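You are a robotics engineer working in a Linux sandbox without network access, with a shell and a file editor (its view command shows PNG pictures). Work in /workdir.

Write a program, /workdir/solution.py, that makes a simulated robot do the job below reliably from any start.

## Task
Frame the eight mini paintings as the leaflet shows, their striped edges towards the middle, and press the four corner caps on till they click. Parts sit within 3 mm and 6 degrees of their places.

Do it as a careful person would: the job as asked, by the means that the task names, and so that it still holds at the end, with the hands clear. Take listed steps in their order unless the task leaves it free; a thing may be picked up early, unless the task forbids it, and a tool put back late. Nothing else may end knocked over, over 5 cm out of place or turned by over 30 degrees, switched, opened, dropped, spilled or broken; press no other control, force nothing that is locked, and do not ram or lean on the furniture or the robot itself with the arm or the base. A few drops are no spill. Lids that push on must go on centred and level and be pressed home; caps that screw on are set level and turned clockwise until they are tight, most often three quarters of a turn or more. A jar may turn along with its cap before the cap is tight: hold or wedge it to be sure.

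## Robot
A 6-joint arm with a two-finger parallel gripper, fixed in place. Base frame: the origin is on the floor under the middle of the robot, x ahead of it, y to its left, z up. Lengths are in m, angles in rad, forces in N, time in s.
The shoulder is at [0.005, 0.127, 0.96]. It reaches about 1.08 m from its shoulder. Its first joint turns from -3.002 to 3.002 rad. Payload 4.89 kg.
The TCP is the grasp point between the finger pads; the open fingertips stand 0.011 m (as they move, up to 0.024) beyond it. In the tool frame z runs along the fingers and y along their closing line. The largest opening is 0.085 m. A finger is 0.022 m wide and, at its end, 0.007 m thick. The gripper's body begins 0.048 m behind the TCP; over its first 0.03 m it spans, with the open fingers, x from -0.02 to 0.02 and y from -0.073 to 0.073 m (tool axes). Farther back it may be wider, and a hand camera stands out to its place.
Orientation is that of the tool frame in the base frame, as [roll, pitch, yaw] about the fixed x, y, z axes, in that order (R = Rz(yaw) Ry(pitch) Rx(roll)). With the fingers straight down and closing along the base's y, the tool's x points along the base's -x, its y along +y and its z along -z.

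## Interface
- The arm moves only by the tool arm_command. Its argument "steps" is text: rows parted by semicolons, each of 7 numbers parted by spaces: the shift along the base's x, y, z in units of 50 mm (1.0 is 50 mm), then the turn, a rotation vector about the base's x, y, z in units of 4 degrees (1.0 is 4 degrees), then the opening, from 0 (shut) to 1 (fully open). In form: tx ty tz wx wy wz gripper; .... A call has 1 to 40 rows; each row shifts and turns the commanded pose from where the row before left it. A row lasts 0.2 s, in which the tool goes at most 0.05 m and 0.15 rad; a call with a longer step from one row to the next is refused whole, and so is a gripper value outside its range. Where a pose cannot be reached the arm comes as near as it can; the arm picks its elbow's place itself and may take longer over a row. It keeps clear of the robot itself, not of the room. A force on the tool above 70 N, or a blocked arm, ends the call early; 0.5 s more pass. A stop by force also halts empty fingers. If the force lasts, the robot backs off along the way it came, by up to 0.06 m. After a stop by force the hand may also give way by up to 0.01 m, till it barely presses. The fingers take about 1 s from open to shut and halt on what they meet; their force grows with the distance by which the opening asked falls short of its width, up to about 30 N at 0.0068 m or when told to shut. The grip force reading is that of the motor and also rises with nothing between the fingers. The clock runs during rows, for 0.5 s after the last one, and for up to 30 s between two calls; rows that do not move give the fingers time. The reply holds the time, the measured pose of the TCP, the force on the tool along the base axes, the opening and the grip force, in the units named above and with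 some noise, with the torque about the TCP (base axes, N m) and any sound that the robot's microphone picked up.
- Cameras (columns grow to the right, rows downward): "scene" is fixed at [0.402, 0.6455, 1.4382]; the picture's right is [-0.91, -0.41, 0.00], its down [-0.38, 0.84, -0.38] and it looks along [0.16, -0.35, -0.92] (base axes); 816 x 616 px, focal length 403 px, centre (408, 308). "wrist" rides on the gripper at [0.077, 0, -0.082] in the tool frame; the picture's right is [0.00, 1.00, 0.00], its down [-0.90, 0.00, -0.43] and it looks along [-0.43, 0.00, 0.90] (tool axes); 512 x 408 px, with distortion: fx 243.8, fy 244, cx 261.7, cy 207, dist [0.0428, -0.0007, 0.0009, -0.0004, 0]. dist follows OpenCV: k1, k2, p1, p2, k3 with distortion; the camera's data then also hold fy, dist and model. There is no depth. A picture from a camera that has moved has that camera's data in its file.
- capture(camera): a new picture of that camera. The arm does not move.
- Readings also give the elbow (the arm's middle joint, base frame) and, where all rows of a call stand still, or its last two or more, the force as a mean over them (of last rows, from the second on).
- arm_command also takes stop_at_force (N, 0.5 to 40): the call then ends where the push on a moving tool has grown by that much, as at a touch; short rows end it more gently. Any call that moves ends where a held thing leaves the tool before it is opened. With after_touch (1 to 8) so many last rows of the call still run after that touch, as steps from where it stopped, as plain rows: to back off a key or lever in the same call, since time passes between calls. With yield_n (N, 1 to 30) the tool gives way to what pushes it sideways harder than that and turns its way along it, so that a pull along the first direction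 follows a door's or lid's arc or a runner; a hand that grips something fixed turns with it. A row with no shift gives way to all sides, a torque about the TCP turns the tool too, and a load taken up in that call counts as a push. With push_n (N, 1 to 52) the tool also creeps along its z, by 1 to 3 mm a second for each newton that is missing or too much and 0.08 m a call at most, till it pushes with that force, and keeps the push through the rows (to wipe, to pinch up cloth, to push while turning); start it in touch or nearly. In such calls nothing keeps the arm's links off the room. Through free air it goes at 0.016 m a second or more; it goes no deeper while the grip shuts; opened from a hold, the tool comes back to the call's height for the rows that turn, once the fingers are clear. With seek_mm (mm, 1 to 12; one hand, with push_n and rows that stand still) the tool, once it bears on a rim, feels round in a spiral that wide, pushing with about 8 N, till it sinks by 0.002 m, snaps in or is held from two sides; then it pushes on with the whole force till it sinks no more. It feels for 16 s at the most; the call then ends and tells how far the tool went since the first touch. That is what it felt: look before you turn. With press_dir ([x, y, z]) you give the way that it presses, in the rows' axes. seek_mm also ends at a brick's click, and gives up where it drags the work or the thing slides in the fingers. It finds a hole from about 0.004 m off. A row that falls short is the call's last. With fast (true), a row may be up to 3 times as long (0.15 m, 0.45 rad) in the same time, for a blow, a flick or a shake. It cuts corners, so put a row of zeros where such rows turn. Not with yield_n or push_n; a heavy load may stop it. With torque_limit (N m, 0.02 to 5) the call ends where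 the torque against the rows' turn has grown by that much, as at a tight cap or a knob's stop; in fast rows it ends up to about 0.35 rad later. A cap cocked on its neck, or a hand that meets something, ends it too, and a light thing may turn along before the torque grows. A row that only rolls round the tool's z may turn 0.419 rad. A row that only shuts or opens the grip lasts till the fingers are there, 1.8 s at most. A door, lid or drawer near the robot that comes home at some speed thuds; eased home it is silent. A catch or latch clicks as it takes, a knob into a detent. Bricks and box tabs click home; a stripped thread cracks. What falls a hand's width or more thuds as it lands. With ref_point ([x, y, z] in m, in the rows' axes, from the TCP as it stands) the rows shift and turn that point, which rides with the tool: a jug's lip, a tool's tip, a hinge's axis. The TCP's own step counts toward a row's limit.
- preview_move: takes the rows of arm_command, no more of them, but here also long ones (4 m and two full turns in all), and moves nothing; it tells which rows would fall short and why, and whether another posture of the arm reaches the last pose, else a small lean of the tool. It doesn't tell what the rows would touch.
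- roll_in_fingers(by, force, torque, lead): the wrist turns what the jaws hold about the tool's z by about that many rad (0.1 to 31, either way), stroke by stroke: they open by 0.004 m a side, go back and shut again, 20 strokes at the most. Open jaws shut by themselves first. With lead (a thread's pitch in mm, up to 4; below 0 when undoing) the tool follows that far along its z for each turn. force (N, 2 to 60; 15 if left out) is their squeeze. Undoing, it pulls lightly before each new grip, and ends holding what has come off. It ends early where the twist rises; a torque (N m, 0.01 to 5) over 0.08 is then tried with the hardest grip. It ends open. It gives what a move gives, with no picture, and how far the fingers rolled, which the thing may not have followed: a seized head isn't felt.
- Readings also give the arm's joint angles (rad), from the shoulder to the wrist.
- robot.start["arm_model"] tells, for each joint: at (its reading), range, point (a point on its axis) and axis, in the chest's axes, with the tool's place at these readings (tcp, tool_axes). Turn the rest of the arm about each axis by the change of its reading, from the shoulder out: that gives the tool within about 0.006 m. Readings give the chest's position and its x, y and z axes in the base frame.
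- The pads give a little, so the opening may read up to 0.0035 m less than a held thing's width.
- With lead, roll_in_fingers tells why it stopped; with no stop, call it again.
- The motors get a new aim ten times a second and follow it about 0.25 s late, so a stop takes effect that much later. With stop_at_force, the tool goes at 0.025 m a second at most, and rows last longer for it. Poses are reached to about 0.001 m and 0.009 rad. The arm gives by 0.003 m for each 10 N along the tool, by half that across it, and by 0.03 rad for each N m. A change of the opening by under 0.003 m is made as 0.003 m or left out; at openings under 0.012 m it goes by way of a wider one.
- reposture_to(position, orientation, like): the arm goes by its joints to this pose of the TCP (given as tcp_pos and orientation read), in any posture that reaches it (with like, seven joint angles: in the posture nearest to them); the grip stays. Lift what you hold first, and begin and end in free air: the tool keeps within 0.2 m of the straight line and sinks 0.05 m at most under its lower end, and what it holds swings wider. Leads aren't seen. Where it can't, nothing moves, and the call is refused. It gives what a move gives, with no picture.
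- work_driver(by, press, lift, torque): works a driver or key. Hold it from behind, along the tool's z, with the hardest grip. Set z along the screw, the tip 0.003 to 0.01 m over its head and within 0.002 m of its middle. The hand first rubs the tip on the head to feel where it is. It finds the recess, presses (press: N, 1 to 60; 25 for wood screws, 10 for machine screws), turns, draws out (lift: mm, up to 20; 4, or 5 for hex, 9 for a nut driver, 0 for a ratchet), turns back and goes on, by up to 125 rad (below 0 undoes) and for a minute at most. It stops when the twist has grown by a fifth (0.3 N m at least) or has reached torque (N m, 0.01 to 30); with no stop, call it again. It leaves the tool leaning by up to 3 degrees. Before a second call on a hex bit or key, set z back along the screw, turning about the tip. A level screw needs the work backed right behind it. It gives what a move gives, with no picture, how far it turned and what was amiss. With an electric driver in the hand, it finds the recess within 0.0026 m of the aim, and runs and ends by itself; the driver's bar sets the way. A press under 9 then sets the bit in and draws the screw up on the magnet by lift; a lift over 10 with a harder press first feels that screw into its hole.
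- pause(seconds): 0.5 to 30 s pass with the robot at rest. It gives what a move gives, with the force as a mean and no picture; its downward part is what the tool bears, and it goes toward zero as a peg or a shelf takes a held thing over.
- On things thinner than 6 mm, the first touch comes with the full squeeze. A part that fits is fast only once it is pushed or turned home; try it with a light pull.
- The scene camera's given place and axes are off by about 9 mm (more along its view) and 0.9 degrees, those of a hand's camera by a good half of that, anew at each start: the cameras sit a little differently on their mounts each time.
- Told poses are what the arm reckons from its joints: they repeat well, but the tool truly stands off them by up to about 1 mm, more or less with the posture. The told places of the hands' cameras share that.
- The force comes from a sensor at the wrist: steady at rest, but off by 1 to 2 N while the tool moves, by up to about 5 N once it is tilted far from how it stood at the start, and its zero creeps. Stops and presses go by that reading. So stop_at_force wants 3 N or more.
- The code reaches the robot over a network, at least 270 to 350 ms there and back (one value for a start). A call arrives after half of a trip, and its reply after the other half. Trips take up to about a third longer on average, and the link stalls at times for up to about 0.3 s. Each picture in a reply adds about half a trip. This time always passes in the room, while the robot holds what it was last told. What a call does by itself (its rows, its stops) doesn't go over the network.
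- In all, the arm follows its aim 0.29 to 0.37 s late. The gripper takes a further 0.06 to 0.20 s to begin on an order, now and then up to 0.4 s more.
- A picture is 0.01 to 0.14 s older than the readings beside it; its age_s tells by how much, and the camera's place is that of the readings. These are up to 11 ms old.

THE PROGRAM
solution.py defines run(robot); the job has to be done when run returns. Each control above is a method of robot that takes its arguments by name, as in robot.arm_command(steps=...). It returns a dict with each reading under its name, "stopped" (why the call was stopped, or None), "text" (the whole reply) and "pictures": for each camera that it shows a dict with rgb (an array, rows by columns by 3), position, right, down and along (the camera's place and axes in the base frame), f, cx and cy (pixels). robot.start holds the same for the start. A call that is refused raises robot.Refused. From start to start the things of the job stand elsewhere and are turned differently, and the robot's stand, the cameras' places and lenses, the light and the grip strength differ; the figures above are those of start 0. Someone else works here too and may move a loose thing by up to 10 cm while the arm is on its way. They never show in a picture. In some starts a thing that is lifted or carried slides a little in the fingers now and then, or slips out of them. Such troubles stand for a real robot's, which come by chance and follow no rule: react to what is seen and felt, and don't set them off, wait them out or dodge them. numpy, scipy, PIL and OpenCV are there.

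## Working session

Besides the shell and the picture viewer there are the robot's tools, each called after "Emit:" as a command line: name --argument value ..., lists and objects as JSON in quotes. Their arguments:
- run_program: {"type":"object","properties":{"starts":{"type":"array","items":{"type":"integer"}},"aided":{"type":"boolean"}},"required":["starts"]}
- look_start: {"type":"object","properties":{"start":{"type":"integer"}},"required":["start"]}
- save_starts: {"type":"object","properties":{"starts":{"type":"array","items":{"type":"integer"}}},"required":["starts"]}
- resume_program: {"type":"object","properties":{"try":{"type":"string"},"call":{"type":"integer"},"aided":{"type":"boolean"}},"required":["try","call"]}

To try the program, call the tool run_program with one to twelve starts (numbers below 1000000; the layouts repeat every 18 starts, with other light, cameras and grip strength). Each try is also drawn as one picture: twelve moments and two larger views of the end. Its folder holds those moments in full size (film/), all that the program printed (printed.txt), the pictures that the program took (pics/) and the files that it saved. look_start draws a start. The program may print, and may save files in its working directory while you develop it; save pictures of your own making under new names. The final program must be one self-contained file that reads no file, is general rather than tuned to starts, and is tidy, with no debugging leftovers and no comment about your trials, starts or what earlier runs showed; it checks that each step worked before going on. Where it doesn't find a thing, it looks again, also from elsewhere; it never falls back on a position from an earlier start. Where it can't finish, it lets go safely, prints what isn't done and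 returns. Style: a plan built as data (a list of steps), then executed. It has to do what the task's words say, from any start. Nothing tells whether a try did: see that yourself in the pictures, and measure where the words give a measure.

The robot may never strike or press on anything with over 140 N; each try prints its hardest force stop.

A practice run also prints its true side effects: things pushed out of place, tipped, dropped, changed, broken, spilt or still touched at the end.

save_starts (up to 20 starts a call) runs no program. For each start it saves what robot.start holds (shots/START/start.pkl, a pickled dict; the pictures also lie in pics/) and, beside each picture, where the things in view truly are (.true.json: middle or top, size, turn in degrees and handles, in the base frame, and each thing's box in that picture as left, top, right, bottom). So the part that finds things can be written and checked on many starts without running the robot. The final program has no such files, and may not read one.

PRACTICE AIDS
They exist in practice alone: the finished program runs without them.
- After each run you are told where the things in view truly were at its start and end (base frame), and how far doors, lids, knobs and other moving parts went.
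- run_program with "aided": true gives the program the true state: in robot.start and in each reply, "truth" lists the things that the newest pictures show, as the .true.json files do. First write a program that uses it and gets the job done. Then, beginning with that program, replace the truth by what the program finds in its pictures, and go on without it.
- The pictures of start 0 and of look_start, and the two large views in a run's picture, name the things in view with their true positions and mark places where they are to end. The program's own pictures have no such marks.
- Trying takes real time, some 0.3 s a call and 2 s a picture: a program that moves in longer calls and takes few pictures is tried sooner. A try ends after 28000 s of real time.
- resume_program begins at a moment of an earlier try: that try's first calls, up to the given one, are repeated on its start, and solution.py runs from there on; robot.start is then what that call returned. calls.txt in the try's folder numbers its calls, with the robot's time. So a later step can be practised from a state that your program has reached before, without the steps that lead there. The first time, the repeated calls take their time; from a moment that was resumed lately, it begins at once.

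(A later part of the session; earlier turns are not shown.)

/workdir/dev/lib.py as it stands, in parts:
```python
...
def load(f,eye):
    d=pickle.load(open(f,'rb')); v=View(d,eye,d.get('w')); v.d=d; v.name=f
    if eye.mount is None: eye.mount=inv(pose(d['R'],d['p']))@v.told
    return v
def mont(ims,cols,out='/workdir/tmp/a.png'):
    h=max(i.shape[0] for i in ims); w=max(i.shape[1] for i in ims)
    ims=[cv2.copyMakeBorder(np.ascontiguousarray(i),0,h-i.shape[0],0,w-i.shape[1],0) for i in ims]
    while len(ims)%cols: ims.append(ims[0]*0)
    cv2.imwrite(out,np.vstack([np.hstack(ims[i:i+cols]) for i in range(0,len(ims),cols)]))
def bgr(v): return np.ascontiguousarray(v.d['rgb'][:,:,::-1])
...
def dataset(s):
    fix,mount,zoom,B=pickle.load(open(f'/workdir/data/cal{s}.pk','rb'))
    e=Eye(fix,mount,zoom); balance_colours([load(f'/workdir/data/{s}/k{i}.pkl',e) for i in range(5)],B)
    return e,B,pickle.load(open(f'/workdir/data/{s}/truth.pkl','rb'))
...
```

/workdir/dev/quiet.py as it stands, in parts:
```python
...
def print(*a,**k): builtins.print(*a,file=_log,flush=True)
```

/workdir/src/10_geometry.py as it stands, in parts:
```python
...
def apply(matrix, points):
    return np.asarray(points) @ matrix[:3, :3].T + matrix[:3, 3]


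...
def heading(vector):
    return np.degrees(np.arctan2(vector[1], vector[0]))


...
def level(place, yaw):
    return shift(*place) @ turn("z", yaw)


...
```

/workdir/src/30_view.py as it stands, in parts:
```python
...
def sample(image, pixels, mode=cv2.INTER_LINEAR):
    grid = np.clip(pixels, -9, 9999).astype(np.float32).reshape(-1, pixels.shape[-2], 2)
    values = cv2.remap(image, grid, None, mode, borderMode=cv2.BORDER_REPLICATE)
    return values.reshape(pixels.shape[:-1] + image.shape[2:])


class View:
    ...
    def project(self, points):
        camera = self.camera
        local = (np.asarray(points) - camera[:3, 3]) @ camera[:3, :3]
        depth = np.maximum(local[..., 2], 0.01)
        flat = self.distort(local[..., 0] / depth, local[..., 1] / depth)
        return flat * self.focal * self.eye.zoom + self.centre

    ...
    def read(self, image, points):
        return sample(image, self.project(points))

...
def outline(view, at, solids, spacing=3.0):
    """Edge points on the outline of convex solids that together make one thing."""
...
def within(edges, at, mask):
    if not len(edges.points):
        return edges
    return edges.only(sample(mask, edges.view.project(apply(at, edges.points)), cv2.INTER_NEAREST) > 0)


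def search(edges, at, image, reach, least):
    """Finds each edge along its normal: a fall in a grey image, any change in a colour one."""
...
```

```bash
cd /workdir && cat src/30_view.py src/40_board.py
```

```text
# ---------------------------------------------------------------- pictures

# Hue from, hue to, saturation from, saturation to; after balancing on the black board.
COLOURS = {
    "blue": (212, 240, 0.3, 1), "teal": (165, 195, 0.25, 1), "green": (90, 130, 0.25, 1),
    "yellow": (45, 60, 0.45, 1), "purple": (262, 298, 0.25, 1), "pink": (316, 343, 0.2, 1),
    "red": (347, 369, 0.35, 1), "orange": (24, 35, 0.53, 1), "navy": (205, 250, 0.16, 1),
    "rail": (12, 30, 0.2, 0.6), "copper": (10, 29, 0.56, 1), "wood": (30, 42, 0.26, 0.5),
    "grey": (0, 360, 0, 0.17), "dull": (30, 65, 0, 0.3),
}


@dataclass
class Eye:
    """What is known of a camera beyond its own data."""
    fix: np.ndarray = field(default_factory=lambda: np.eye(4))
    mount: np.ndarray = None
    zoom: float = 1.0
    balance: np.ndarray = field(default_factory=lambda: np.ones(3, np.float32))


def sample(image, pixels, mode=cv2.INTER_LINEAR):
    grid = np.clip(pixels, -9, 9999).astype(np.float32).reshape(-1, pixels.shape[-2], 2)
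    values = cv2.remap(image, grid, None, mode, borderMode=cv2.BORDER_REPLICATE)
    return values.reshape(pixels.shape[:-1] + image.shape[2:])


class View:
    """One picture with its camera."""

    def __init__(self, picture, eye, opening=None):
        axes = np.column_stack([picture["right"], picture["down"], picture["along"]])
        self.told = pose(Rotation.from_matrix(axes).as_matrix(), picture["position"])
        self.eye, self.opening, self.masks = eye, opening, {}
        self.rgb = cv2.GaussianBlur(np.asarray(picture["rgb"], np.float32), (0, 0), 0.7)
        self.shape = self.rgb.shape[:2]
        self.focal = np.array([picture["f"], picture.get("fy", picture["f"])])
        self.centre = np.array([picture["cx"], picture["cy"]]) - 0.5
        self.lens = np.array(picture.get("dist", np.zeros(5)), float)

    @property
    def camera(self):
        return self.told @ self.eye.fix

    @property
    def tool(self):
        return self.told @ inv(self.eye.mount)

    def distort(self, x, y):
        k1, k2, p1, p2, k3 = self.lens
        r = np.minimum(x * x + y * y, 6.0)
        gain = 1 + r * (k1 + r * (k2 + r * k3))
        return np.stack([x * gain + 2 * p1 * x * y + p2 * (r + 2 * x * x),
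                         y * gain + 2 * p2 * x * y + p1 * (r + 2 * y * y)], -1)

    def project(self, points):
        camera = self.camera
        local = (np.asarray(points) - camera[:3, 3]) @ camera[:3, :3]
        depth = np.maximum(local[..., 2], 0.01)
        flat = self.distort(local[..., 0] / depth, local[..., 1] / depth)
        return flat * self.focal * self.eye.zoom + self.centre

    def rays(self, pixels):
        goal = (np.asarray(pixels, float) - self.centre) / (self.focal * self.eye.zoom)
        flat = goal.copy()
        for _ in range(8):
            flat += goal - self.distort(flat[..., 0], flat[..., 1])
        return np.concatenate([flat, np.ones_like(flat[..., :1])], -1) @ self.camera[:3, :3].T

    def ground(self, pixels, height):
        """Where the pixels' rays meet a level plane."""
        rays, origin = self.rays(pixels), self.camera[:3, 3]
        return origin + rays * (height - origin[2]) / np.minimum(rays[..., 2:], -0.05)

    def cover(self, solids, grow=0):
        """Mask of the pixels that these convex solids cover."""
        mask = np.zeros(self.shape, np.uint8)
        for corners in solids:
            pixels = np.round(np.clip(self.project(corners), -4000, 4000) * 16).astype(np.int32)
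            cv2.fillConvexPoly(mask, cv2.convexHull(pixels), 1, shift=4)
        if grow:
            kernel = np.ones((2 * abs(grow) + 1,) * 2, np.uint8)
            mask = (cv2.dilate if grow > 0 else cv2.erode)(mask, kernel)
        return mask

    def open_area(self, margin):
        """Mask of the pixels that the hand does not hide."""
        mask = np.zeros(self.shape, np.uint8)
        mask[5:-3, 3:-3] = 1
        if self.opening is not None:
            tool = self.tool
            mask[self.cover([apply(tool, s) for s in hand_outline(self.opening)], margin) > 0] = 0
        return mask

    @cached_property
    def clear(self):
        return self.open_area(2)

    @cached_property
    def hsv(self):
        return cv2.cvtColor(self.rgb * self.eye.balance / 255, cv2.COLOR_RGB2HSV)

    def shows(self, *colours):
        """An image that is 1 where the picture has one of these colours and 0 elsewhere."""
        if colours not in self.masks:
            hue, saturation = self.hsv[..., 0], self.hsv[..., 1]
            mask = np.zeros(self.shape, bool)
            for first, last, palest, richest in (COLOURS[name] for name in colours):
                mask |= ((hue - first) % 360 <= last - first) & (saturation >= palest) & (saturation <= richest)
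            self.masks[colours] = cv2.GaussianBlur((mask * self.clear).astype(np.float32), (0, 0), 0.8)
        return self.masks[colours]

    def read(self, image, points):
        return sample(image, self.project(points))

    def sees(self, points):
        return sample(self.clear, self.project(points), cv2.INTER_NEAREST) > 0


# ---------------------------------------------------------------- fitting outlines

@dataclass
class Edges:
    """Points on a model's edges, their normals in a picture and where the picture has them."""
    view: View
    points: np.ndarray
    normals: np.ndarray
    found: np.ndarray = None

    def only(self, keep):
        return Edges(self.view, self.points[keep], self.normals[keep],
                     None if self.found is None else self.found[keep])

    def misses(self, at):
        return ((self.view.project(apply(at, self.points)) - self.found) * self.normals).sum(1)


def along_lines(view, at, starts, ends, spacing):
    """Edge points on model lines; the normals point to the left of each line in the picture."""
    a, b = view.project(apply(at, starts)), view.project(apply(at, ends))
    lengths = np.minimum(norm(b - a, axis=1), 800) + 1e-9
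    total = np.cumsum(lengths)
    marks = np.arange(min(spacing, total[-1]) / 2, total[-1], spacing)
    line = np.searchsorted(total, marks)
    ways = (ends - starts)[line]
    points = ends[line] - ways * ((total[line] - marks) / lengths[line])[:, None]
    tangents = unit(view.project(apply(at, points + ways * 1e-3)) - view.project(apply(at, points)))
    return Edges(view, points, tangents[:, ::-1] * [1, -1])


def outline(view, at, solids, spacing=3.0):
    """Edge points on the outline of convex solids that together make one thing."""
    hulls = []
    for corners in solids:
        pixels = view.project(apply(at, corners)).astype(np.float32)
        order = cv2.convexHull(pixels, returnPoints=False)[:, 0]
        hulls.append((corners[order], pixels[order]))
    pieces = []
    for corners, own in hulls:
        edges = along_lines(view, at, corners, np.roll(corners, -1, 0), spacing)
        beside = view.project(apply(at, edges.points)) + edges.normals
        keep = np.ones(len(beside), bool)
        for _, other in hulls:
            if other is not own:
                side = (np.roll(other, -1, 0) - other)[:, ::-1] * [1, -1]
                keep &= (((beside[:, None] - other) * side).sum(2) > 0).any(1)
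        pieces.append(edges.only(keep))
    return joined(pieces)


def joined(pieces):
    return Edges(pieces[0].view, np.vstack([e.points for e in pieces]),
                 np.vstack([e.normals for e in pieces]))


def within(edges, at, mask):
    if not len(edges.points):
        return edges
    return edges.only(sample(mask, edges.view.project(apply(at, edges.points)), cv2.INTER_NEAREST) > 0)


def search(edges, at, image, reach, least):
    """Finds each edge along its normal: a fall in a grey image, any change in a colour one."""
    if not len(edges.points):
        return Edges(edges.view, edges.points, edges.normals, np.zeros((0, 2)))
    pixels = edges.view.project(apply(at, edges.points))
    offsets = np.arange(-reach - 1, reach + 1.01, 0.5)
    lines = pixels[:, None] + offsets[:, None] * edges.normals[:, None]
    aside = edges.normals[:, None, ::-1] * [1, -1]
    profile = sum(sample(image, lines + k * aside, cv2.INTER_CUBIC) for k in (-1, 0, 1)) / 3
    fall = profile[:, :-2] - profile[:, 2:]
    fall = norm(fall, axis=2) if fall.ndim == 3 else fall
    before, here, after = fall[:, :-2], fall[:, 1:-1], fall[:, 2:]
    offsets = offsets[2:-2]
    merit = here * ((here >= before) & (here >= after) & (here > least))
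    best = np.argmax(merit * np.exp(-0.5 * (offsets / reach) ** 2), 1)
    pick = np.arange(len(best)), best
    bend = np.minimum(before[pick] - 2 * here[pick] + after[pick], -1e-9)
    offset = offsets[best] + 0.25 * (before[pick] - after[pick]) / bend
    found = pixels + offset[:, None] * edges.normals
    return Edges(edges.view, edges.points, edges.normals, found).only(merit[pick] > 0)


def minimise(misses, start, spread, scale, rounds=3):
    """Robust Gauss-Newton steps; spread is how far each unknown may lie from zero."""
    x, spread = np.array(start, float), np.array(spread, float)
    free = np.flatnonzero(spread)
    for _ in range(rounds):
        base = misses(x)
        slopes = np.column_stack([(misses(x + 1e-5 * np.eye(len(x))[k]) - base) / 1e-5 for k in free])
        step = np.zeros(len(free))
        for _ in range(4):
            weighted = slopes.T / (1 + ((base + slopes @ step) / scale) ** 2)
            step = -np.linalg.solve(weighted @ slopes + np.diag(spread[free] ** -2.0),
                                    weighted @ base + x[free] / spread[free] ** 2)
        x[free] += step
    return x


def fit(find_edges, guess, spread, reaches):
    """Moves a pose till the edges that find_edges(pose, reach) gives lie on the model."""
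    x = np.zeros(6)
    for reach in reaches:
        seen = find_edges(guess @ nudge(x), reach)

        def misses(step):
            at = guess @ nudge(step)
            return np.concatenate([edges.misses(at) for edges in seen])

        x = minimise(misses, x, spread, 0.1 + reach / 4, 2)
    return guess @ nudge(x)


# ---------------------------------------------------------------- the backing board
# Its frame lies in the middle of its underside, x away from the robot and y to the left.

MAT_HEIGHT = 0.749
MAT_THICKNESS = 0.009
BOARD_TOP, PEG_TOP = 0.018, 0.046
PITCH = 0.066
PEG_X, PEG_Y = 0.084, 0.150
PAD_PLACES = [(row * PITCH, column * PITCH, 0) for row in (0.5, -0.5) for column in (1.5, 0.5, -0.5, -1.5)]
PEG_PLACES = [(a * PEG_X, b * PEG_Y, 0) for a in (1, -1) for b in (1, -1)]
PLATE = box((-94, 94), (-160, 160), (0, 18))
PADS = [np.vstack([box((-15, 15), (-15, 15), (18, 24)), box((-12.7, 12.7), (-12.7, 12.7), (28.2,))]) + p
        for p in PAD_PLACES]
PEGS = [rings([(3, 18), (3, 44.5), (2.3, 46)]) + p for p in PEG_PLACES]


def from_above(view, image, xs, ys, height):
    """The image laid onto a level grid (rows along x), and where that shows anything."""
    grid = np.stack(np.meshgrid(xs, ys, [height], indexing="ij"), -1)[:, :, 0]
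    pixels = view.project(grid)
    return sample(image, pixels), sample(view.clear, pixels, cv2.INTER_NEAREST) > 0


def spot_board(view, height):
    """The board's rough pose from its pattern of light pads on black, and how well that matches."""
    cell = 0.004
    xs, ys = np.arange(0.1, 1.15, cell), np.arange(-0.6, 1.1, cell)
    red, shown = from_above(view, view.rgb[..., 0].copy(), xs, ys, height + 0.025)
    red = np.where(shown, red, np.median(red[shown]) * 0.6 if shown.any() else 0).astype(np.float32)
    span = np.arange(-42, 43) * cell
    grid = np.stack(np.meshgrid(span, span, indexing="ij"), -1)
    best = 0.0, np.eye(4)
    for yaw in range(-90, 90, 3):
        local = grid @ turn("z", yaw)[:2, :2]
        inside = (abs(local) < [0.086, 0.152]).all(2)
        pads = (abs(local[:, :, None] - np.array(PAD_PLACES)[:, :2]) < 0.015).all(3).any(2)
        pattern = (pads - pads[inside].mean()) * inside
        mean, square = (cv2.filter2D(a, -1, (inside / inside.sum()).astype(np.float32)) for a in (red, red * red))
        scatter = np.sqrt(np.maximum(square - mean * mean, 60) * inside.sum())
        match = cv2.filter2D(red, -1, (pattern / norm(pattern)).astype(np.float32)) / scatter
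        i, j = np.unravel_index(match.argmax(), match.shape)
        if match[i, j] > best[0]:
            best = match[i, j], level((xs[i], ys[j], height), yaw)
    return best


def board_edges(view, at, reach, mask):
    red = view.rgb[..., 0].copy()
    light = PADS + (PEGS if reach < 4 else [])
    pads = joined([outline(view, at, [solid]) for solid in light])
    rim = outline(view, at, [PLATE * [0.997, 0.998, 1]], 10.0)
    return [search(within(pads, at, mask), at, red, reach, 5),
            search(within(rim, at, mask), at, -red, reach, 5)]


def calibrate(views, guess):
    """Finds the wrist camera's true seat together with the board's pose."""
    eye = views[0].eye
    seen = []
    for view in views:
        match, at = spot_board(view, guess[2, 3])
        if match < 0.5 or norm(at[:3, 3] - guess[:3, 3]) > 0.04:
            at = guess
        mask = view.open_area(25)
        at = fit(lambda p, reach: board_edges(view, p, reach, mask), at, [0.02] * 3 + [0.03] * 3, (10, 8, 5, 3))
        seen += board_edges(view, at, 2, mask)

    def misses(x):
        eye.fix, eye.zoom = nudge(x[:6]), 1 + x[12]
        at = guess @ nudge(x[6:12])
        return np.concatenate([edges.misses(at) for edges in seen])

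    spread = [0.02] * 3 + [0.03] * 3 + [0.1] * 3 + [0.0002, 0.0002, 0.2, 0.001]
    x = minimise(misses, np.zeros(13), spread, 20.0)
    x = minimise(misses, x, spread, 0.5)
    left = misses(x)
    return guess @ nudge(x[6:12]), np.mean(abs(left) < 1.0)


def balance_colours(views, board):
    """Sets the camera's white balance so that the bare board is neutral."""
    spots = apply(board, [(x, y, BOARD_TOP) for x in (-0.072, 0.072) for y in np.arange(-0.1, 0.1, 0.002)])
    black = np.vstack([view.read(view.rgb, spots)[view.sees(spots)] for view in views])
    views[0].eye.balance = np.median(black.mean(1, keepdims=True) / (black + 1e-3), 0).astype(np.float32)
```

```bash
cd /workdir && cat dev/lib.py dev/base.py dev/quiet.py dev/e3.py dev/mont.py; cat solution.py | head -150
```

```text
import glob,pickle,sys,time,os
for _f in sorted(glob.glob('/workdir/src/*.py')): exec(compile(open(_f).read(),_f,'exec'))
np.set_printoptions(precision=2,suppress=True,linewidth=200)
def load(f,eye):
    d=pickle.load(open(f,'rb')); v=View(d,eye,d.get('w')); v.d=d; v.name=f
    if eye.mount is None: eye.mount=inv(pose(d['R'],d['p']))@v.told
    return v
def mont(ims,cols,out='/workdir/tmp/a.png'):
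    h=max(i.shape[0] for i in ims); w=max(i.shape[1] for i in ims)
    ims=[cv2.copyMakeBorder(np.ascontiguousarray(i),0,h-i.shape[0],0,w-i.shape[1],0) for i in ims]
    while len(ims)%cols: ims.append(ims[0]*0)
    cv2.imwrite(out,np.vstack([np.hstack(ims[i:i+cols]) for i in range(0,len(ims),cols)]))
def bgr(v): return np.ascontiguousarray(v.d['rgb'][:,:,::-1])
NAMES='blue teal green yellow purple pink red orange'.split()
def dataset(s):
    fix,mount,zoom,B=pickle.load(open(f'/workdir/data/cal{s}.pk','rb'))
    e=Eye(fix,mount,zoom); balance_colours([load(f'/workdir/data/{s}/k{i}.pkl',e) for i in range(5)],B)
    return e,B,pickle.load(open(f'/workdir/data/{s}/truth.pkl','rb'))
def col(v,X):
    uv=v.project(X); ok=sample(v.clear,uv,cv2.INTER_NEAREST)>0
    return sample(v.rgb,uv)[ok]
import time, pickle
import numpy as np
from scipy.spatial.transform import Rotation as Rot
DOWN=np.diag([-1.,1,-1])
def Rz(a): return Rot.from_euler('z',a,degrees=True).as_matrix()
def Ry(a): return Rot.from_euler('y',a,degrees=True).as_matrix()
def Rx(a): return Rot.from_euler('x',a,degrees=True).as_matrix()
class Arm:
    def __init__(s,robot):
        s.r=robot; s.take(robot.start); s.g=robot.start['gripper_width']/0.085; s.g=min(s.g,1); s.n=0
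        s.cp=s.p.copy(); s.cR=s.R.copy()
    def take(s,o):
        s.o=o; s.p=np.array(o['tcp_pos']); s.R=Rot.from_euler('xyz',o['orientation']).as_matrix()
    def sync(s): s.cp=s.p.copy(); s.cR=s.R.copy()
    def cmd(s,rows,**k):
        o=s.r.arm_command(steps=';'.join(' '.join('%.5f'%v for v in r) for r in rows),**k); s.take(o)
        for r in rows:
            s.cp=s.cp+np.array(r[:3])*0.05; s.cR=Rot.from_rotvec(np.radians(4)*np.array(r[3:6])).as_matrix()@s.cR
        print('t=%.1f'%o['time'],'p',s.p,'err mm',np.round((s.p-s.cp)*1000,1),'deg',np.round(np.degrees(Rot.from_matrix(s.R@s.cR.T).as_rotvec()),2),'F',o['contact_force'],'T',o['torque'],'w',o['gripper_width'],o['grip_force'],o['stopped'],{k:v for k,v in o.items() if k not in('time','tcp_pos','orientation','contact_force','torque','gripper_width','grip_force','stopped','text','pictures','joint angles','elbow','chest position','chest axes','truth')})
        if o['stopped'] or 'push_n' in k or 'yield_n' in k: s.sync()
        return o
    def go(s,p=None,R=None,g=None,v=0.045,hold=1,**k):
        p=s.cp if p is None else np.array(p,float); R=s.cR if R is None else R
        if g is not None: s.g=g
        d=p-s.cp; w=Rot.from_matrix(R@s.cR.T).as_rotvec()
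        n=max(1,int(np.ceil(max(np.linalg.norm(d)/v,np.linalg.norm(w)/0.14))))
        rows=[[*(d/n/0.05),*(w/n/np.radians(4)),s.g]]*n+[[0]*6+[s.g]]*hold
        for i in range(0,len(rows),40):
            o=s.cmd(rows[i:i+40],**k)
            if o['stopped']: break
        return o
    def grip(s,g):
        s.g=g; return s.cmd([[0]*6+[g]]*2)
    def cap(s,name,cam='wrist'):
        o=s.r.capture(camera=cam)
        d=dict(o['pictures'][cam]); d['p']=s.p; d['R']=s.R; d['w']=s.o['gripper_width']; d['truth']=o.get('truth')
        pickle.dump(d,open(name+'.pkl','wb'))
        import cv2; cv2.imwrite(name+'.png',np.asarray(d['rgb'])[:,:,::-1])
        return o
    def view(s,target,dist,R):
        "put camera so that its axis hits target"
        c=np.array([0.077,0,-0.082]); a=np.array([-0.43,0,0.903])
        return s.go(np.array(target)-R@(c+a*dist),R)
_log=open('log.txt','w')
import builtins
def print(*a,**k): builtins.print(*a,file=_log,flush=True)
def reach(p,R):
    z=R[:,2]; w=np.array(p)-0.242*z-np.array([0.06,0,0.96])
    q1=np.arctan2(w[1],w[0])-np.arcsin(0.134/np.hypot(*w[:2]))
    n=np.array([-np.sin(q1),np.cos(q1),0]); u=np.cross(z,n); u/=np.linalg.norm(u)
    e=w-0.1*u-0.134*n
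    return np.linalg.norm(e)
def lookpose(t,yaw,dist,ang=12):
    az=np.degrees(np.arctan2(t[1],t[0]-0.06))
    for lean in range(0,50,5):
        R=Rz(az)@Ry(-lean)@Rz(yaw-az)@DOWN
        a=np.array([-np.sin(np.radians(ang)),0,np.cos(np.radians(ang))])
        p=np.array(t)-R@(np.array([0.077,0,-0.082])+a*dist)
        if reach(p,R)<0.80: return p,R
        for ang2 in (20,28):
            a=np.array([-np.sin(np.radians(ang2)),0,np.cos(np.radians(ang2))])
            p=np.array(t)-R@(np.array([0.077,0,-0.082])+a*dist)
            if reach(p,R)<0.80: return p,R
    return lookpose(t,yaw,dist+0.03,ang)
def run(robot):
    A=Arm(robot)
    T=robot.start['truth']; pickle.dump(T,open('truth.pkl','wb'))
    b=np.array([t for t in T if 'backing' in t['name']][0]['centre']); b[2]=0.765
    A.go([b[0]-0.02,b[1],1.0],DOWN); A.cap('k0')
    i=1
    for yaw,dist,ang in ((0,0.2,15),(80,0.22,12),(150,0.21,5),(-80,0.22,12),(0,0.23,35)):
        A.go(*lookpose(b,yaw,dist,ang)); A.cap('k%d'%i); i+=1
        if yaw==150: A.go(*lookpose(b,40,dist,ang))
    R=Ry(-20)@DOWN; A.go(b-R@(np.array([0.077,0,-0.082])+np.array([-0.34,0,0.94])*0.22),R); A.cap('k%d'%i)
    i=0
    for dx,dys in ((-0.04,(-0.33,-0.11,0.11,0.33)),(0.13,(0.33,0.11,-0.11,-0.33))):
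        for dy in dys:
            p=np.array([b[0]+dx,b[1]+dy,0.98])
            while reach(p,DOWN)>0.8: p[:2]*=0.99
            A.go(p,DOWN); A.cap('o%d'%i); i+=1
    A.go([b[0]+0.08,b[1],0.98],Ry(-30)@DOWN); o=A.cap('leaf')
    for j,t in sorted(enumerate(T),key=lambda x:x[1]['centre'][1]):
        if 'backing' in t['name']: continue
        c=np.array(t['centre']); az=np.degrees(np.arctan2(c[1],c[0]-0.06))
        for k,dy in enumerate((-35,35)):
            d=0.24 if 'rail' in t['name'] else 0.2
            if c[0]>b[0]+0.22: d=0.26
            A.go(*lookpose(c,az*0.5+dy,d,22)); A.cap('t%d_%d'%(j,k))
import sys,cv2,numpy as np
out,cols,sc=sys.argv[1],int(sys.argv[2]),float(sys.argv[3])
ims=[]
for f in sys.argv[4:]:
    i=cv2.imread(f); i=cv2.resize(i,None,fx=sc,fy=sc,interpolation=cv2.INTER_CUBIC if sc>1 else cv2.INTER_AREA)
    cv2.putText(i,'/'.join(f.split('/')[-2:])[-28:],(3,14),0,0.45,(0,255,255),1); ims.append(i)
h=max(i.shape[0] for i in ims); w=max(i.shape[1] for i in ims)
ims=[cv2.copyMakeBorder(i,0,h-i.shape[0],0,w-i.shape[1],0) for i in ims]
while len(ims)%cols: ims.append(ims[0]*0)
cv2.imwrite(out,np.vstack([np.hstack(ims[i:i+cols]) for i in range(0,len(ims),cols)]))
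_log=open('log.txt','w')
import builtins
def print(*a,**k): builtins.print(*a,file=_log,flush=True)
import time, pickle
import numpy as np
from scipy.spatial.transform import Rotation as Rot
DOWN=np.diag([-1.,1,-1])
def Rz(a): return Rot.from_euler('z',a,degrees=True).as_matrix()
def Ry(a): return Rot.from_euler('y',a,degrees=True).as_matrix()
def Rx(a): return Rot.from_euler('x',a,degrees=True).as_matrix()
class Arm:
    def __init__(s,robot):
        s.r=robot; s.take(robot.start); s.g=robot.start['gripper_width']/0.085; s.g=min(s.g,1); s.n=0
        s.cp=s.p.copy(); s.cR=s.R.copy()
    def take(s,o):
        s.o=o; s.p=np.array(o['tcp_pos']); s.R=Rot.from_euler('xyz',o['orientation']).as_matrix()
    def sync(s): s.cp=s.p.copy(); s.cR=s.R.copy()
    def cmd(s,rows,**k):
        o=s.r.arm_command(steps=';'.join(' '.join('%.5f'%v for v in r) for r in rows),**k); s.take(o)
        for r in rows:
            s.cp=s.cp+np.array(r[:3])*0.05; s.cR=Rot.from_rotvec(np.radians(4)*np.array(r[3:6])).as_matrix()@s.cR
        print('t=%.1f'%o['time'],'p',s.p,'err mm',np.round((s.p-s.cp)*1000,1),'deg',np.round(np.degrees(Rot.from_matrix(s.R@s.cR.T).as_rotvec()),2),'F',o['contact_force'],'T',o['torque'],'w',o['gripper_width'],o['grip_force'],o['stopped'],{k:v for k,v in o.items() if k not in('time','tcp_pos','orientation','contact_force','torque','gripper_width','grip_force','stopped','text','pictures','joint angles','elbow','chest position','chest axes','truth')})
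        if o['stopped'] or 'push_n' in k or 'yield_n' in k: s.sync()
        return o
    def go(s,p=None,R=None,g=None,v=0.045,hold=1,**k):
        p=s.cp if p is None else np.array(p,float); R=s.cR if R is None else R
        if g is not None: s.g=g
        d=p-s.cp; w=Rot.from_matrix(R@s.cR.T).as_rotvec()
        n=max(1,int(np.ceil(max(np.linalg.norm(d)/v,np.linalg.norm(w)/0.14))))
        rows=[[*(d/n/0.05),*(w/n/np.radians(4)),s.g]]*n+[[0]*6+[s.g]]*hold
        for i in range(0,len(rows),40):
            o=s.cmd(rows[i:i+40],**k)
            if o['stopped']: break
        return o
    def grip(s,g):
        s.g=g; return s.cmd([[0]*6+[g]]*2)
    def cap(s,name,cam='wrist'):
        o=s.r.capture(camera=cam)
        d=dict(o['pictures'][cam]); d['p']=s.p; d['R']=s.R; d['w']=s.o['gripper_width']; d['truth']=o.get('truth')
        pickle.dump(d,open(name+'.pkl','wb'))
        import cv2; cv2.imwrite(name+'.png',np.asarray(d['rgb'])[:,:,::-1])
        return o
    def view(s,target,dist,R):
        "put camera so that its axis hits target"
        c=np.array([0.077,0,-0.082]); a=np.array([-0.43,0,0.903])
        return s.go(np.array(target)-R@(c+a*dist),R)
def reach(p,R):
    z=R[:,2]; w=np.array(p)-0.242*z-np.array([0.06,0,0.96])
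    q1=np.arctan2(w[1],w[0])-np.arcsin(0.134/np.hypot(*w[:2]))
    n=np.array([-np.sin(q1),np.cos(q1),0]); u=np.cross(z,n); u/=np.linalg.norm(u)
    e=w-0.1*u-0.134*n
    return np.linalg.norm(e)
def lookpose(t,yaw,dist,ang=12):
    az=np.degrees(np.arctan2(t[1],t[0]-0.06))
    for lean in range(0,50,5):
        R=Rz(az)@Ry(-lean)@Rz(yaw-az)@DOWN
        a=np.array([-np.sin(np.radians(ang)),0,np.cos(np.radians(ang))])
        p=np.array(t)-R@(np.array([0.077,0,-0.082])+a*dist)
        if reach(p,R)<0.80: return p,R
        for ang2 in (20,28):
            a=np.array([-np.sin(np.radians(ang2)),0,np.cos(np.radians(ang2))])
            p=np.array(t)-R@(np.array([0.077,0,-0.082])+a*dist)
            if reach(p,R)<0.80: return p,R
    return lookpose(t,yaw,dist+0.03,ang)
def run(robot):
    A=Arm(robot)
    T=robot.start['truth']; pickle.dump(T,open('truth.pkl','wb'))
    b=np.array([t for t in T if 'backing' in t['name']][0]['centre']); b[2]=0.765
    A.go([b[0]-0.02,b[1],1.0],DOWN); A.cap('k0')
    i=1
    for yaw,dist,ang in ((0,0.2,15),(80,0.22,12),(150,0.21,5),(-80,0.22,12),(0,0.23,35)):
        A.go(*lookpose(b,yaw,dist,ang)); A.cap('k%d'%i); i+=1
        if yaw==150: A.go(*lookpose(b,40,dist,ang))
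    R=Ry(-20)@DOWN; A.go(b-R@(np.array([0.077,0,-0.082])+np.array([-0.34,0,0.94])*0.22),R); A.cap('k%d'%i)
    i=0
    for dx,dys in ((-0.04,(-0.33,-0.11,0.11,0.33)),(0.13,(0.33,0.11,-0.11,-0.33))):
        for dy in dys:
            p=np.array([b[0]+dx,b[1]+dy,0.98])
            while reach(p,DOWN)>0.8: p[:2]*=0.99
            A.go(p,DOWN); A.cap('o%d'%i); i+=1
    A.go([b[0]+0.08,b[1],0.98],Ry(-30)@DOWN); o=A.cap('leaf')
    for j,t in sorted(enumerate(T),key=lambda x:x[1]['centre'][1]):
        if 'backing' in t['name']: continue
        c=np.array(t['centre']); az=np.degrees(np.arctan2(c[1],c[0]-0.06))
        for k,dy in enumerate((-35,35)):
            d=0.24 if 'rail' in t['name'] else 0.2
            if c[0]>b[0]+0.22: d=0.26
            A.go(*lookpose(c,az*0.5+dy,d,22)); A.cap('t%d_%d'%(j,k))
_run=run
def run(robot):
    _run(robot)
    def step(rows):
        o=robot.arm_command(steps=rows); print('STEP',rows[:60],o['tcp_pos'],o['orientation'],o['time'])
    step('0 0 0 0 0 0 1')
    for i in range(5): step('-0.004 0 0 0 0 0 1')
    for i in range(3): step('0.01 0 0 0 0 0 1')
    step(';'.join(['-0.0014 0 0 0 0 0 1']*30))
    for i in range(3): step('0 0 0 0 0 0.025 1')
    step('0 0 0 0 0 0 1')
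```

View /workdir/start0/pics/000_scene.png

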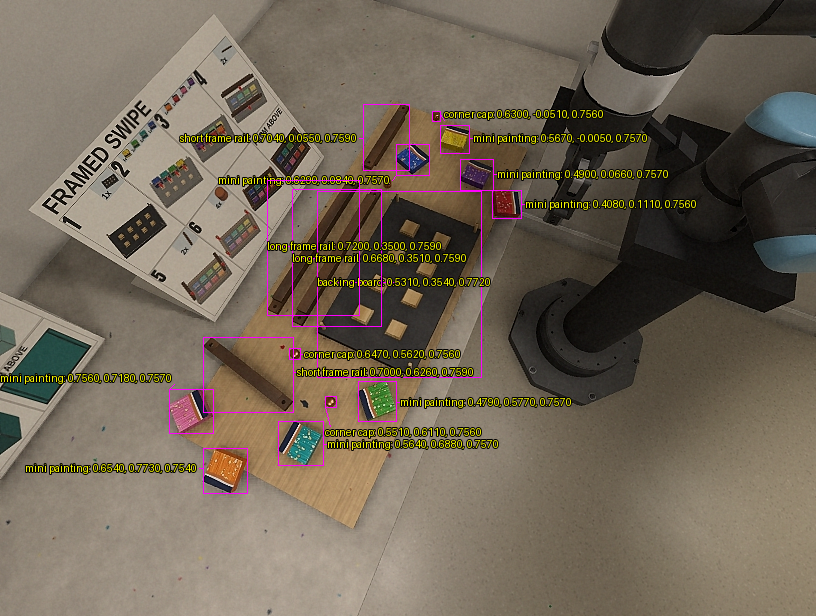

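```bash
cd /workdir && cat > tmp/t.py <<'E'
exec(open('/workdir/dev/lib.py').read())
e,B,T=dataset(0)
for t in (T[0],T[1],T[9],T[10],T[13]): print(t)
for s in range(18):
    e,B,T=dataset(s)
    print(s,B[:3,3],heading(B[:3,0]).round(1))
d=pickle.load(open('/workdir/shots/0/start.pkl','rb'))
print(d.keys()); print(d['arm_model'])
E
OMP_NUM_THREADS=1 python3 tmp/t.py; ls runs/004_start0 runs/003_start0; python3 dev/mont.py tmp/a.png 4 0.9 runs/004_start0/g[0-6].png data/0/leaf.png
```

```text
{'name': 'backing board', 'centre': [0.531, 0.354, 0.772], 'size': [0.32, 0.188, 0.046], 'yaw': -91.0, 'tilt': 0, 'foot_top_z': [0.749, 0.795]}
{'name': 'mini painting', 'centre': [0.629, 0.084, 0.757], 'size': [0.051, 0.051, 0.016], 'yaw': -23.0, 'tilt': 0, 'foot_top_z': [0.749, 0.765]}
{'name': 'long frame rail', 'centre': [0.668, 0.351, 0.759], 'size': [0.32, 0.02, 0.02], 'yaw': -91.0, 'tilt': 0, 'foot_top_z': [0.749, 0.769]}
{'name': 'short frame rail', 'centre': [0.7, 0.626, 0.759], 'size': [0.188, 0.02, 0.02], 'yaw': 168.0, 'tilt': 0, 'foot_top_z': [0.749, 0.769]}
{'name': 'corner cap', 'centre': [0.647, 0.562, 0.756], 'size': [0.017, 0.017, 0.015], 'yaw': -51.0, 'tilt': 0, 'foot_top_z': [0.749, 0.764]}
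0 [0.53 0.35 0.75] -1.4
1 [0.63 0.17 0.75] 0.0
2 [0.52 0.2  0.75] 0.8
3 [0.53 0.31 0.75] 0.0
4 [0.58 0.21 0.75] 0.7
5 [0.48 0.16 0.75] -0.0
6 [0.46 0.35 0.75] 10.5
7 [0.52 0.26 0.75] 0.9
8 [0.58 0.31 0.75] -0.3
9 [0.69 0.32 0.75] -0.1
10 [0.49 0.19 0.75] 1.1
11 [0.6  0.34 0.75] 2.9
12 [0.63 0.18 0.75] -1.5
13 [0.53 0.27 0.75] -0.1
14 [0.53 0.31 0.75] -0.1
15 [0.51 0.21 0.75] 6.1
16 [0.58 0.27 0.75] 0.1
17 [0.53 0.27 0.75] 1.1
dict_keys(['stopped', 'text', 'time', 'tcp_pos', 'orientation', 'contact_force', 'torque', 'gripper_width', 'grip_force', 'joint angles', 'elbow', 'chest position', 'chest axes', 'pictures', 'arm_model'])
{'at': [0.4105, -0.26494, 0.0, 2.10277, 1.83731, 1.5701, 0.40928], 'range': [[-2.96706, 2.96706], [-1.65806, 1.95477], [0.0, 0.0], [0.03491, 2.86234], [-1.15192, 4.76475], [-2.96706, 2.96706], [-3.05433, 3.05433]], 'point': [[0.06, 0.0, 0.0], [0.0049, 0.1265, 0.0], [0.0049, 0.1265, 0.0], [-0.0449, -0.038, 0.4102], [0.3018, 0.1129, 0.3067], [0.2512, 0.2293, 0.3067], [0.3428, 0.2693, 0.2067]], 'axis': [[0.0, 0.0, 1.0], [-0.399, 0.9169, 0.0], [0.0, 0.0, 0.0], [-0.399, 0.9169, 0.0], [0.399, -0.9169, 0.0], [-0.9169, -0.399, 0.0006], [-0.0008, 0.0004, -1.0]], 'slides': [False, False, False, False, False, False, False], 'tcp': [0.3427, 0.2693, 0.0646], 'tool_axes': [[-1.0, -0.0012, 0.0008], [-0.0012, 1.0, 0.0004], [-0.0008, 0.0004, -1.0]]}
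runs/003_start0:
a0.pkl
a0.png
a1.pkl
a1.png
a2.pkl
a2.png
b0.pkl
b0.png
b1.pkl
b1.png
c0.pkl
c0.png
calls.txt
film
film.png
l0.pkl
l0.png
l1.pkl
l1.png
l2.pkl
l2.png
p0.pkl
p0.png
pics
printed.txt
r0.pkl
r0.png
r1.pkl
r1.png
solution.py

runs/004_start0:
calls.txt
cs0.pkl
cs0.png
cs1.pkl
cs1.png
cs2.pkl
cs2.png
film
film.png
g0.pkl
g0.png
g1.pkl
g1.png
g2.pkl
g2.png
g3.pkl
g3.png
g4.pkl
g4.png
g5.pkl
g5.png
g6.pkl
g6.png
pics
printed.txt
ps0.pkl
ps0.png
ps1.pkl
ps1.png
ps2.pkl
ps2.png
solution.py
```

View /workdir/tmp/a.png

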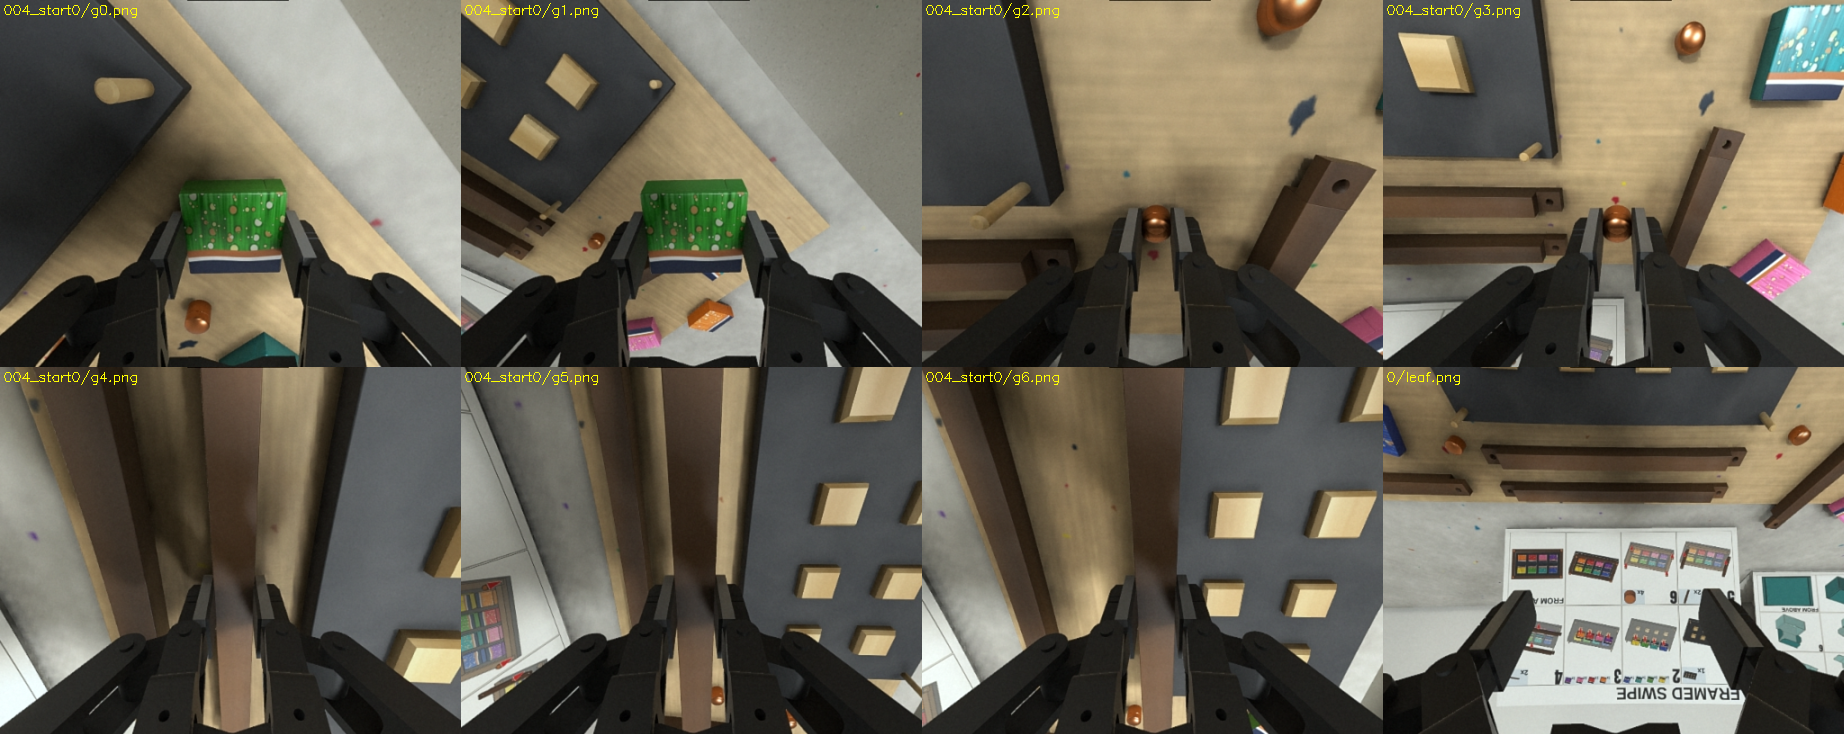

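```bash
cd /workdir && cat > tmp/t.py <<'E'
exec(open('/workdir/dev/lib.py').read())
PAINTING=box((-25.5,25.5),(-25.5,25.5),(-8,8))
ims=[]
for s in (4,10,7):
  e,B,T=dataset(s)
  for j in range(1,9):
    t=T[j]; vs=[load(f'/workdir/data/{s}/t{j}_{k}.pkl',e) for k in (0,1)]
    at=level(t['centre'],t['yaw']+(90 if j<5 else -90))
    at=fit(lambda p,r:[search(within(outline(v,p,[PAINTING]),p,v.clear),p,v.rgb,r,6) for v in vs],at,[.01]*3+[.01,.01,.1],(4,3,2))
    g=np.arange(-32,32,0.25)*MM
    G=np.stack(np.meshgrid(-g,-g,[0.008],indexing='ij'),-1)[:,:,0]
    im=sample(bgr(vs[0]),vs[0].project(apply(at,G)),cv2.INTER_CUBIC).copy()
    for k in range(-30,31,5): cv2.line(im,(0,128-4*k),(8 if k%10 else 16,128-4*k),(0,0,255),1)
    ims.append(im); print(s,j,(at[:3,3]-t['centre'])*1000,t['tilt'])
mont(ims,8)
E
OMP_NUM_THREADS=1 python3 tmp/t.py
```

```text
4 1 [ 0.15 -0.22 -1.91] 0
4 2 [ 0.56 -0.65 -2.05] 0
4 3 [ 1.31 -0.43 -5.36] 16
4 4 [-0.   -0.96 -1.73] 0
4 5 [-0.09 -0.92 -1.89] 0
4 6 [ 0.81 -0.37 -2.4 ] 0
4 7 [ 0.69 -0.45 -2.46] 0
4 8 [-0.01 -1.25 -0.22] 12
10 1 [ 0.29 -0.05 -1.78] 0
10 2 [-0.06  0.2  -0.96] 0
10 3 [ 0.06  0.1  -1.3 ] 0
10 4 [-0.04 -0.05 -1.3 ] 0
10 5 [-0.28  0.44 -4.15] 13
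10 6 [ 0.3   0.08 -1.98] 0
10 7 [ 0.19 -0.25 -1.78] 0
10 8 [ 0.23  0.2  -1.98] 0
7 1 [ 0.98 -0.35 -1.48] 0
7 2 [-0.49  0.48  0.36] 14
7 3 [-0.1   0.36 -1.03] 0
7 4 [ 1.4  -0.09 -4.3 ] 14
7 5 [ 1.29  0.06 -1.75] 0
7 6 [ 0.19  0.65 -1.13] 0
7 7 [ 1.95 -0.15 -3.67] 12
7 8 [ 0.47  0.38 -0.9 ] 0
```

View /workdir/tmp/a.png

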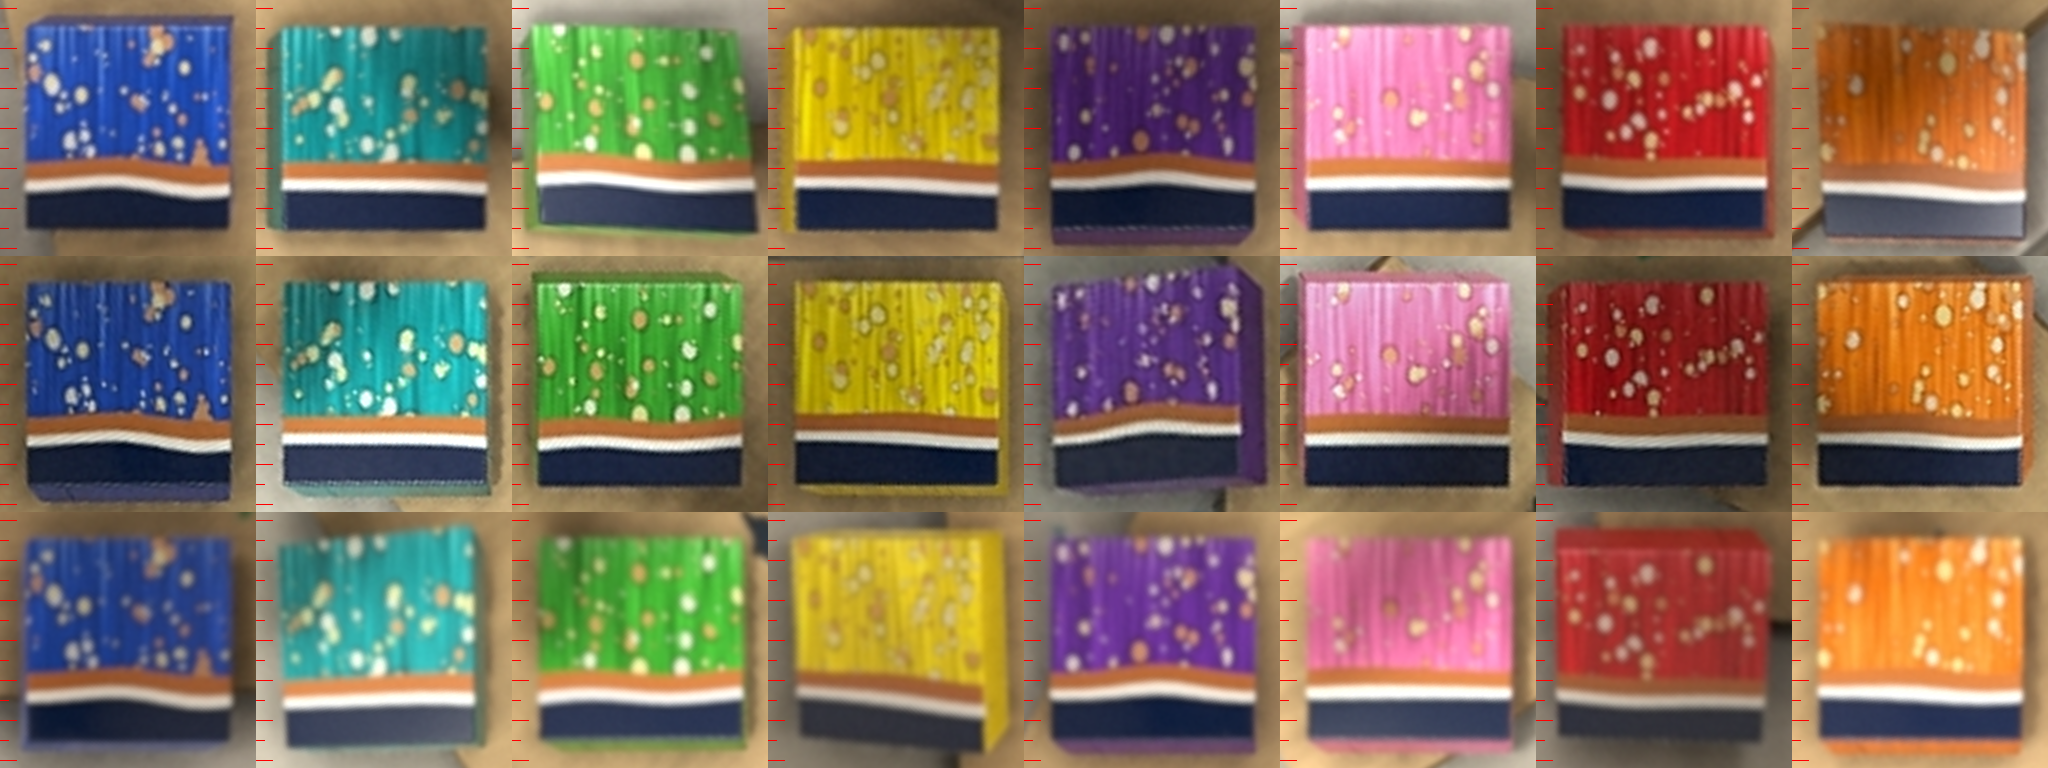

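```bash
cd /workdir && ls runs/004_start0/film runs/005_start4/film runs/004_start0/pics | head -70; python3 - <<'E'
import cv2,glob
fs=sorted(glob.glob('/workdir/runs/004_start0/film/*'))
print(cv2.imread(fs[0]).shape)
E
```

```text
runs/004_start0/film:
00_0s.png
01_12s.png
02_28s.png
03_41s.png
04_53s.png
05_65s.png
06_78s.png
07_90s.png
08_99s.png
09_105s.png
10_119s.png
11_133s.png

runs/004_start0/pics:
000_scene.json
000_scene.png
000_wrist.json
000_wrist.png
031_wrist.json
031_wrist.png
033_wrist.json
033_wrist.png
037_scene.json
037_scene.png
039_scene.json
039_scene.png
041_scene.json
041_scene.png
052_wrist.json
052_wrist.png
055_wrist.json
055_wrist.png
059_scene.json
059_scene.png
061_scene.json
061_scene.png
063_scene.json
063_scene.png
074_wrist.json
074_wrist.png
076_wrist.json
076_wrist.png
079_wrist.json
079_wrist.png

runs/005_start4/film:
00_0s.png
01_12s.png
02_27s.png
03_39s.png
04_51s.png
05_65s.png
06_86s.png
07_100s.png
08_114s.png
09_128s.png
10_142s.png
11_160s.png
(400, 640, 3)
```

View /workdir/runs/004_start0/film.png

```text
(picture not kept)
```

```bash
cd /workdir && cat > tmp/t.py <<'E'
exec(open('/workdir/dev/lib.py').read())
ims=[]
for s in range(18):
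  e,B,T=dataset(s); n=0
  for j,t in enumerate(T):
    if 'cap' not in t['name']: continue
    if t['tilt']==0:
        n+=1
        if n>1: continue
    for k in (0,1):
        v=load(f'/workdir/data/{s}/t{j}_{k}.pkl',e)
        u=v.project(np.array(t['centre']))
        im=cv2.getRectSubPix(bgr(v),(40,40),tuple(np.round(u)+.5)); im=cv2.resize(im,None,fx=4.5,fy=4.5,interpolation=cv2.INTER_CUBIC)
        cv2.putText(im,f"{s}/{j} t{t['tilt']}",(2,12),0,.45,(255,255,0),1); ims.append(im)
mont(ims,10)
E
OMP_NUM_THREADS=1 python3 tmp/t.py
```

```text
(no output)
```

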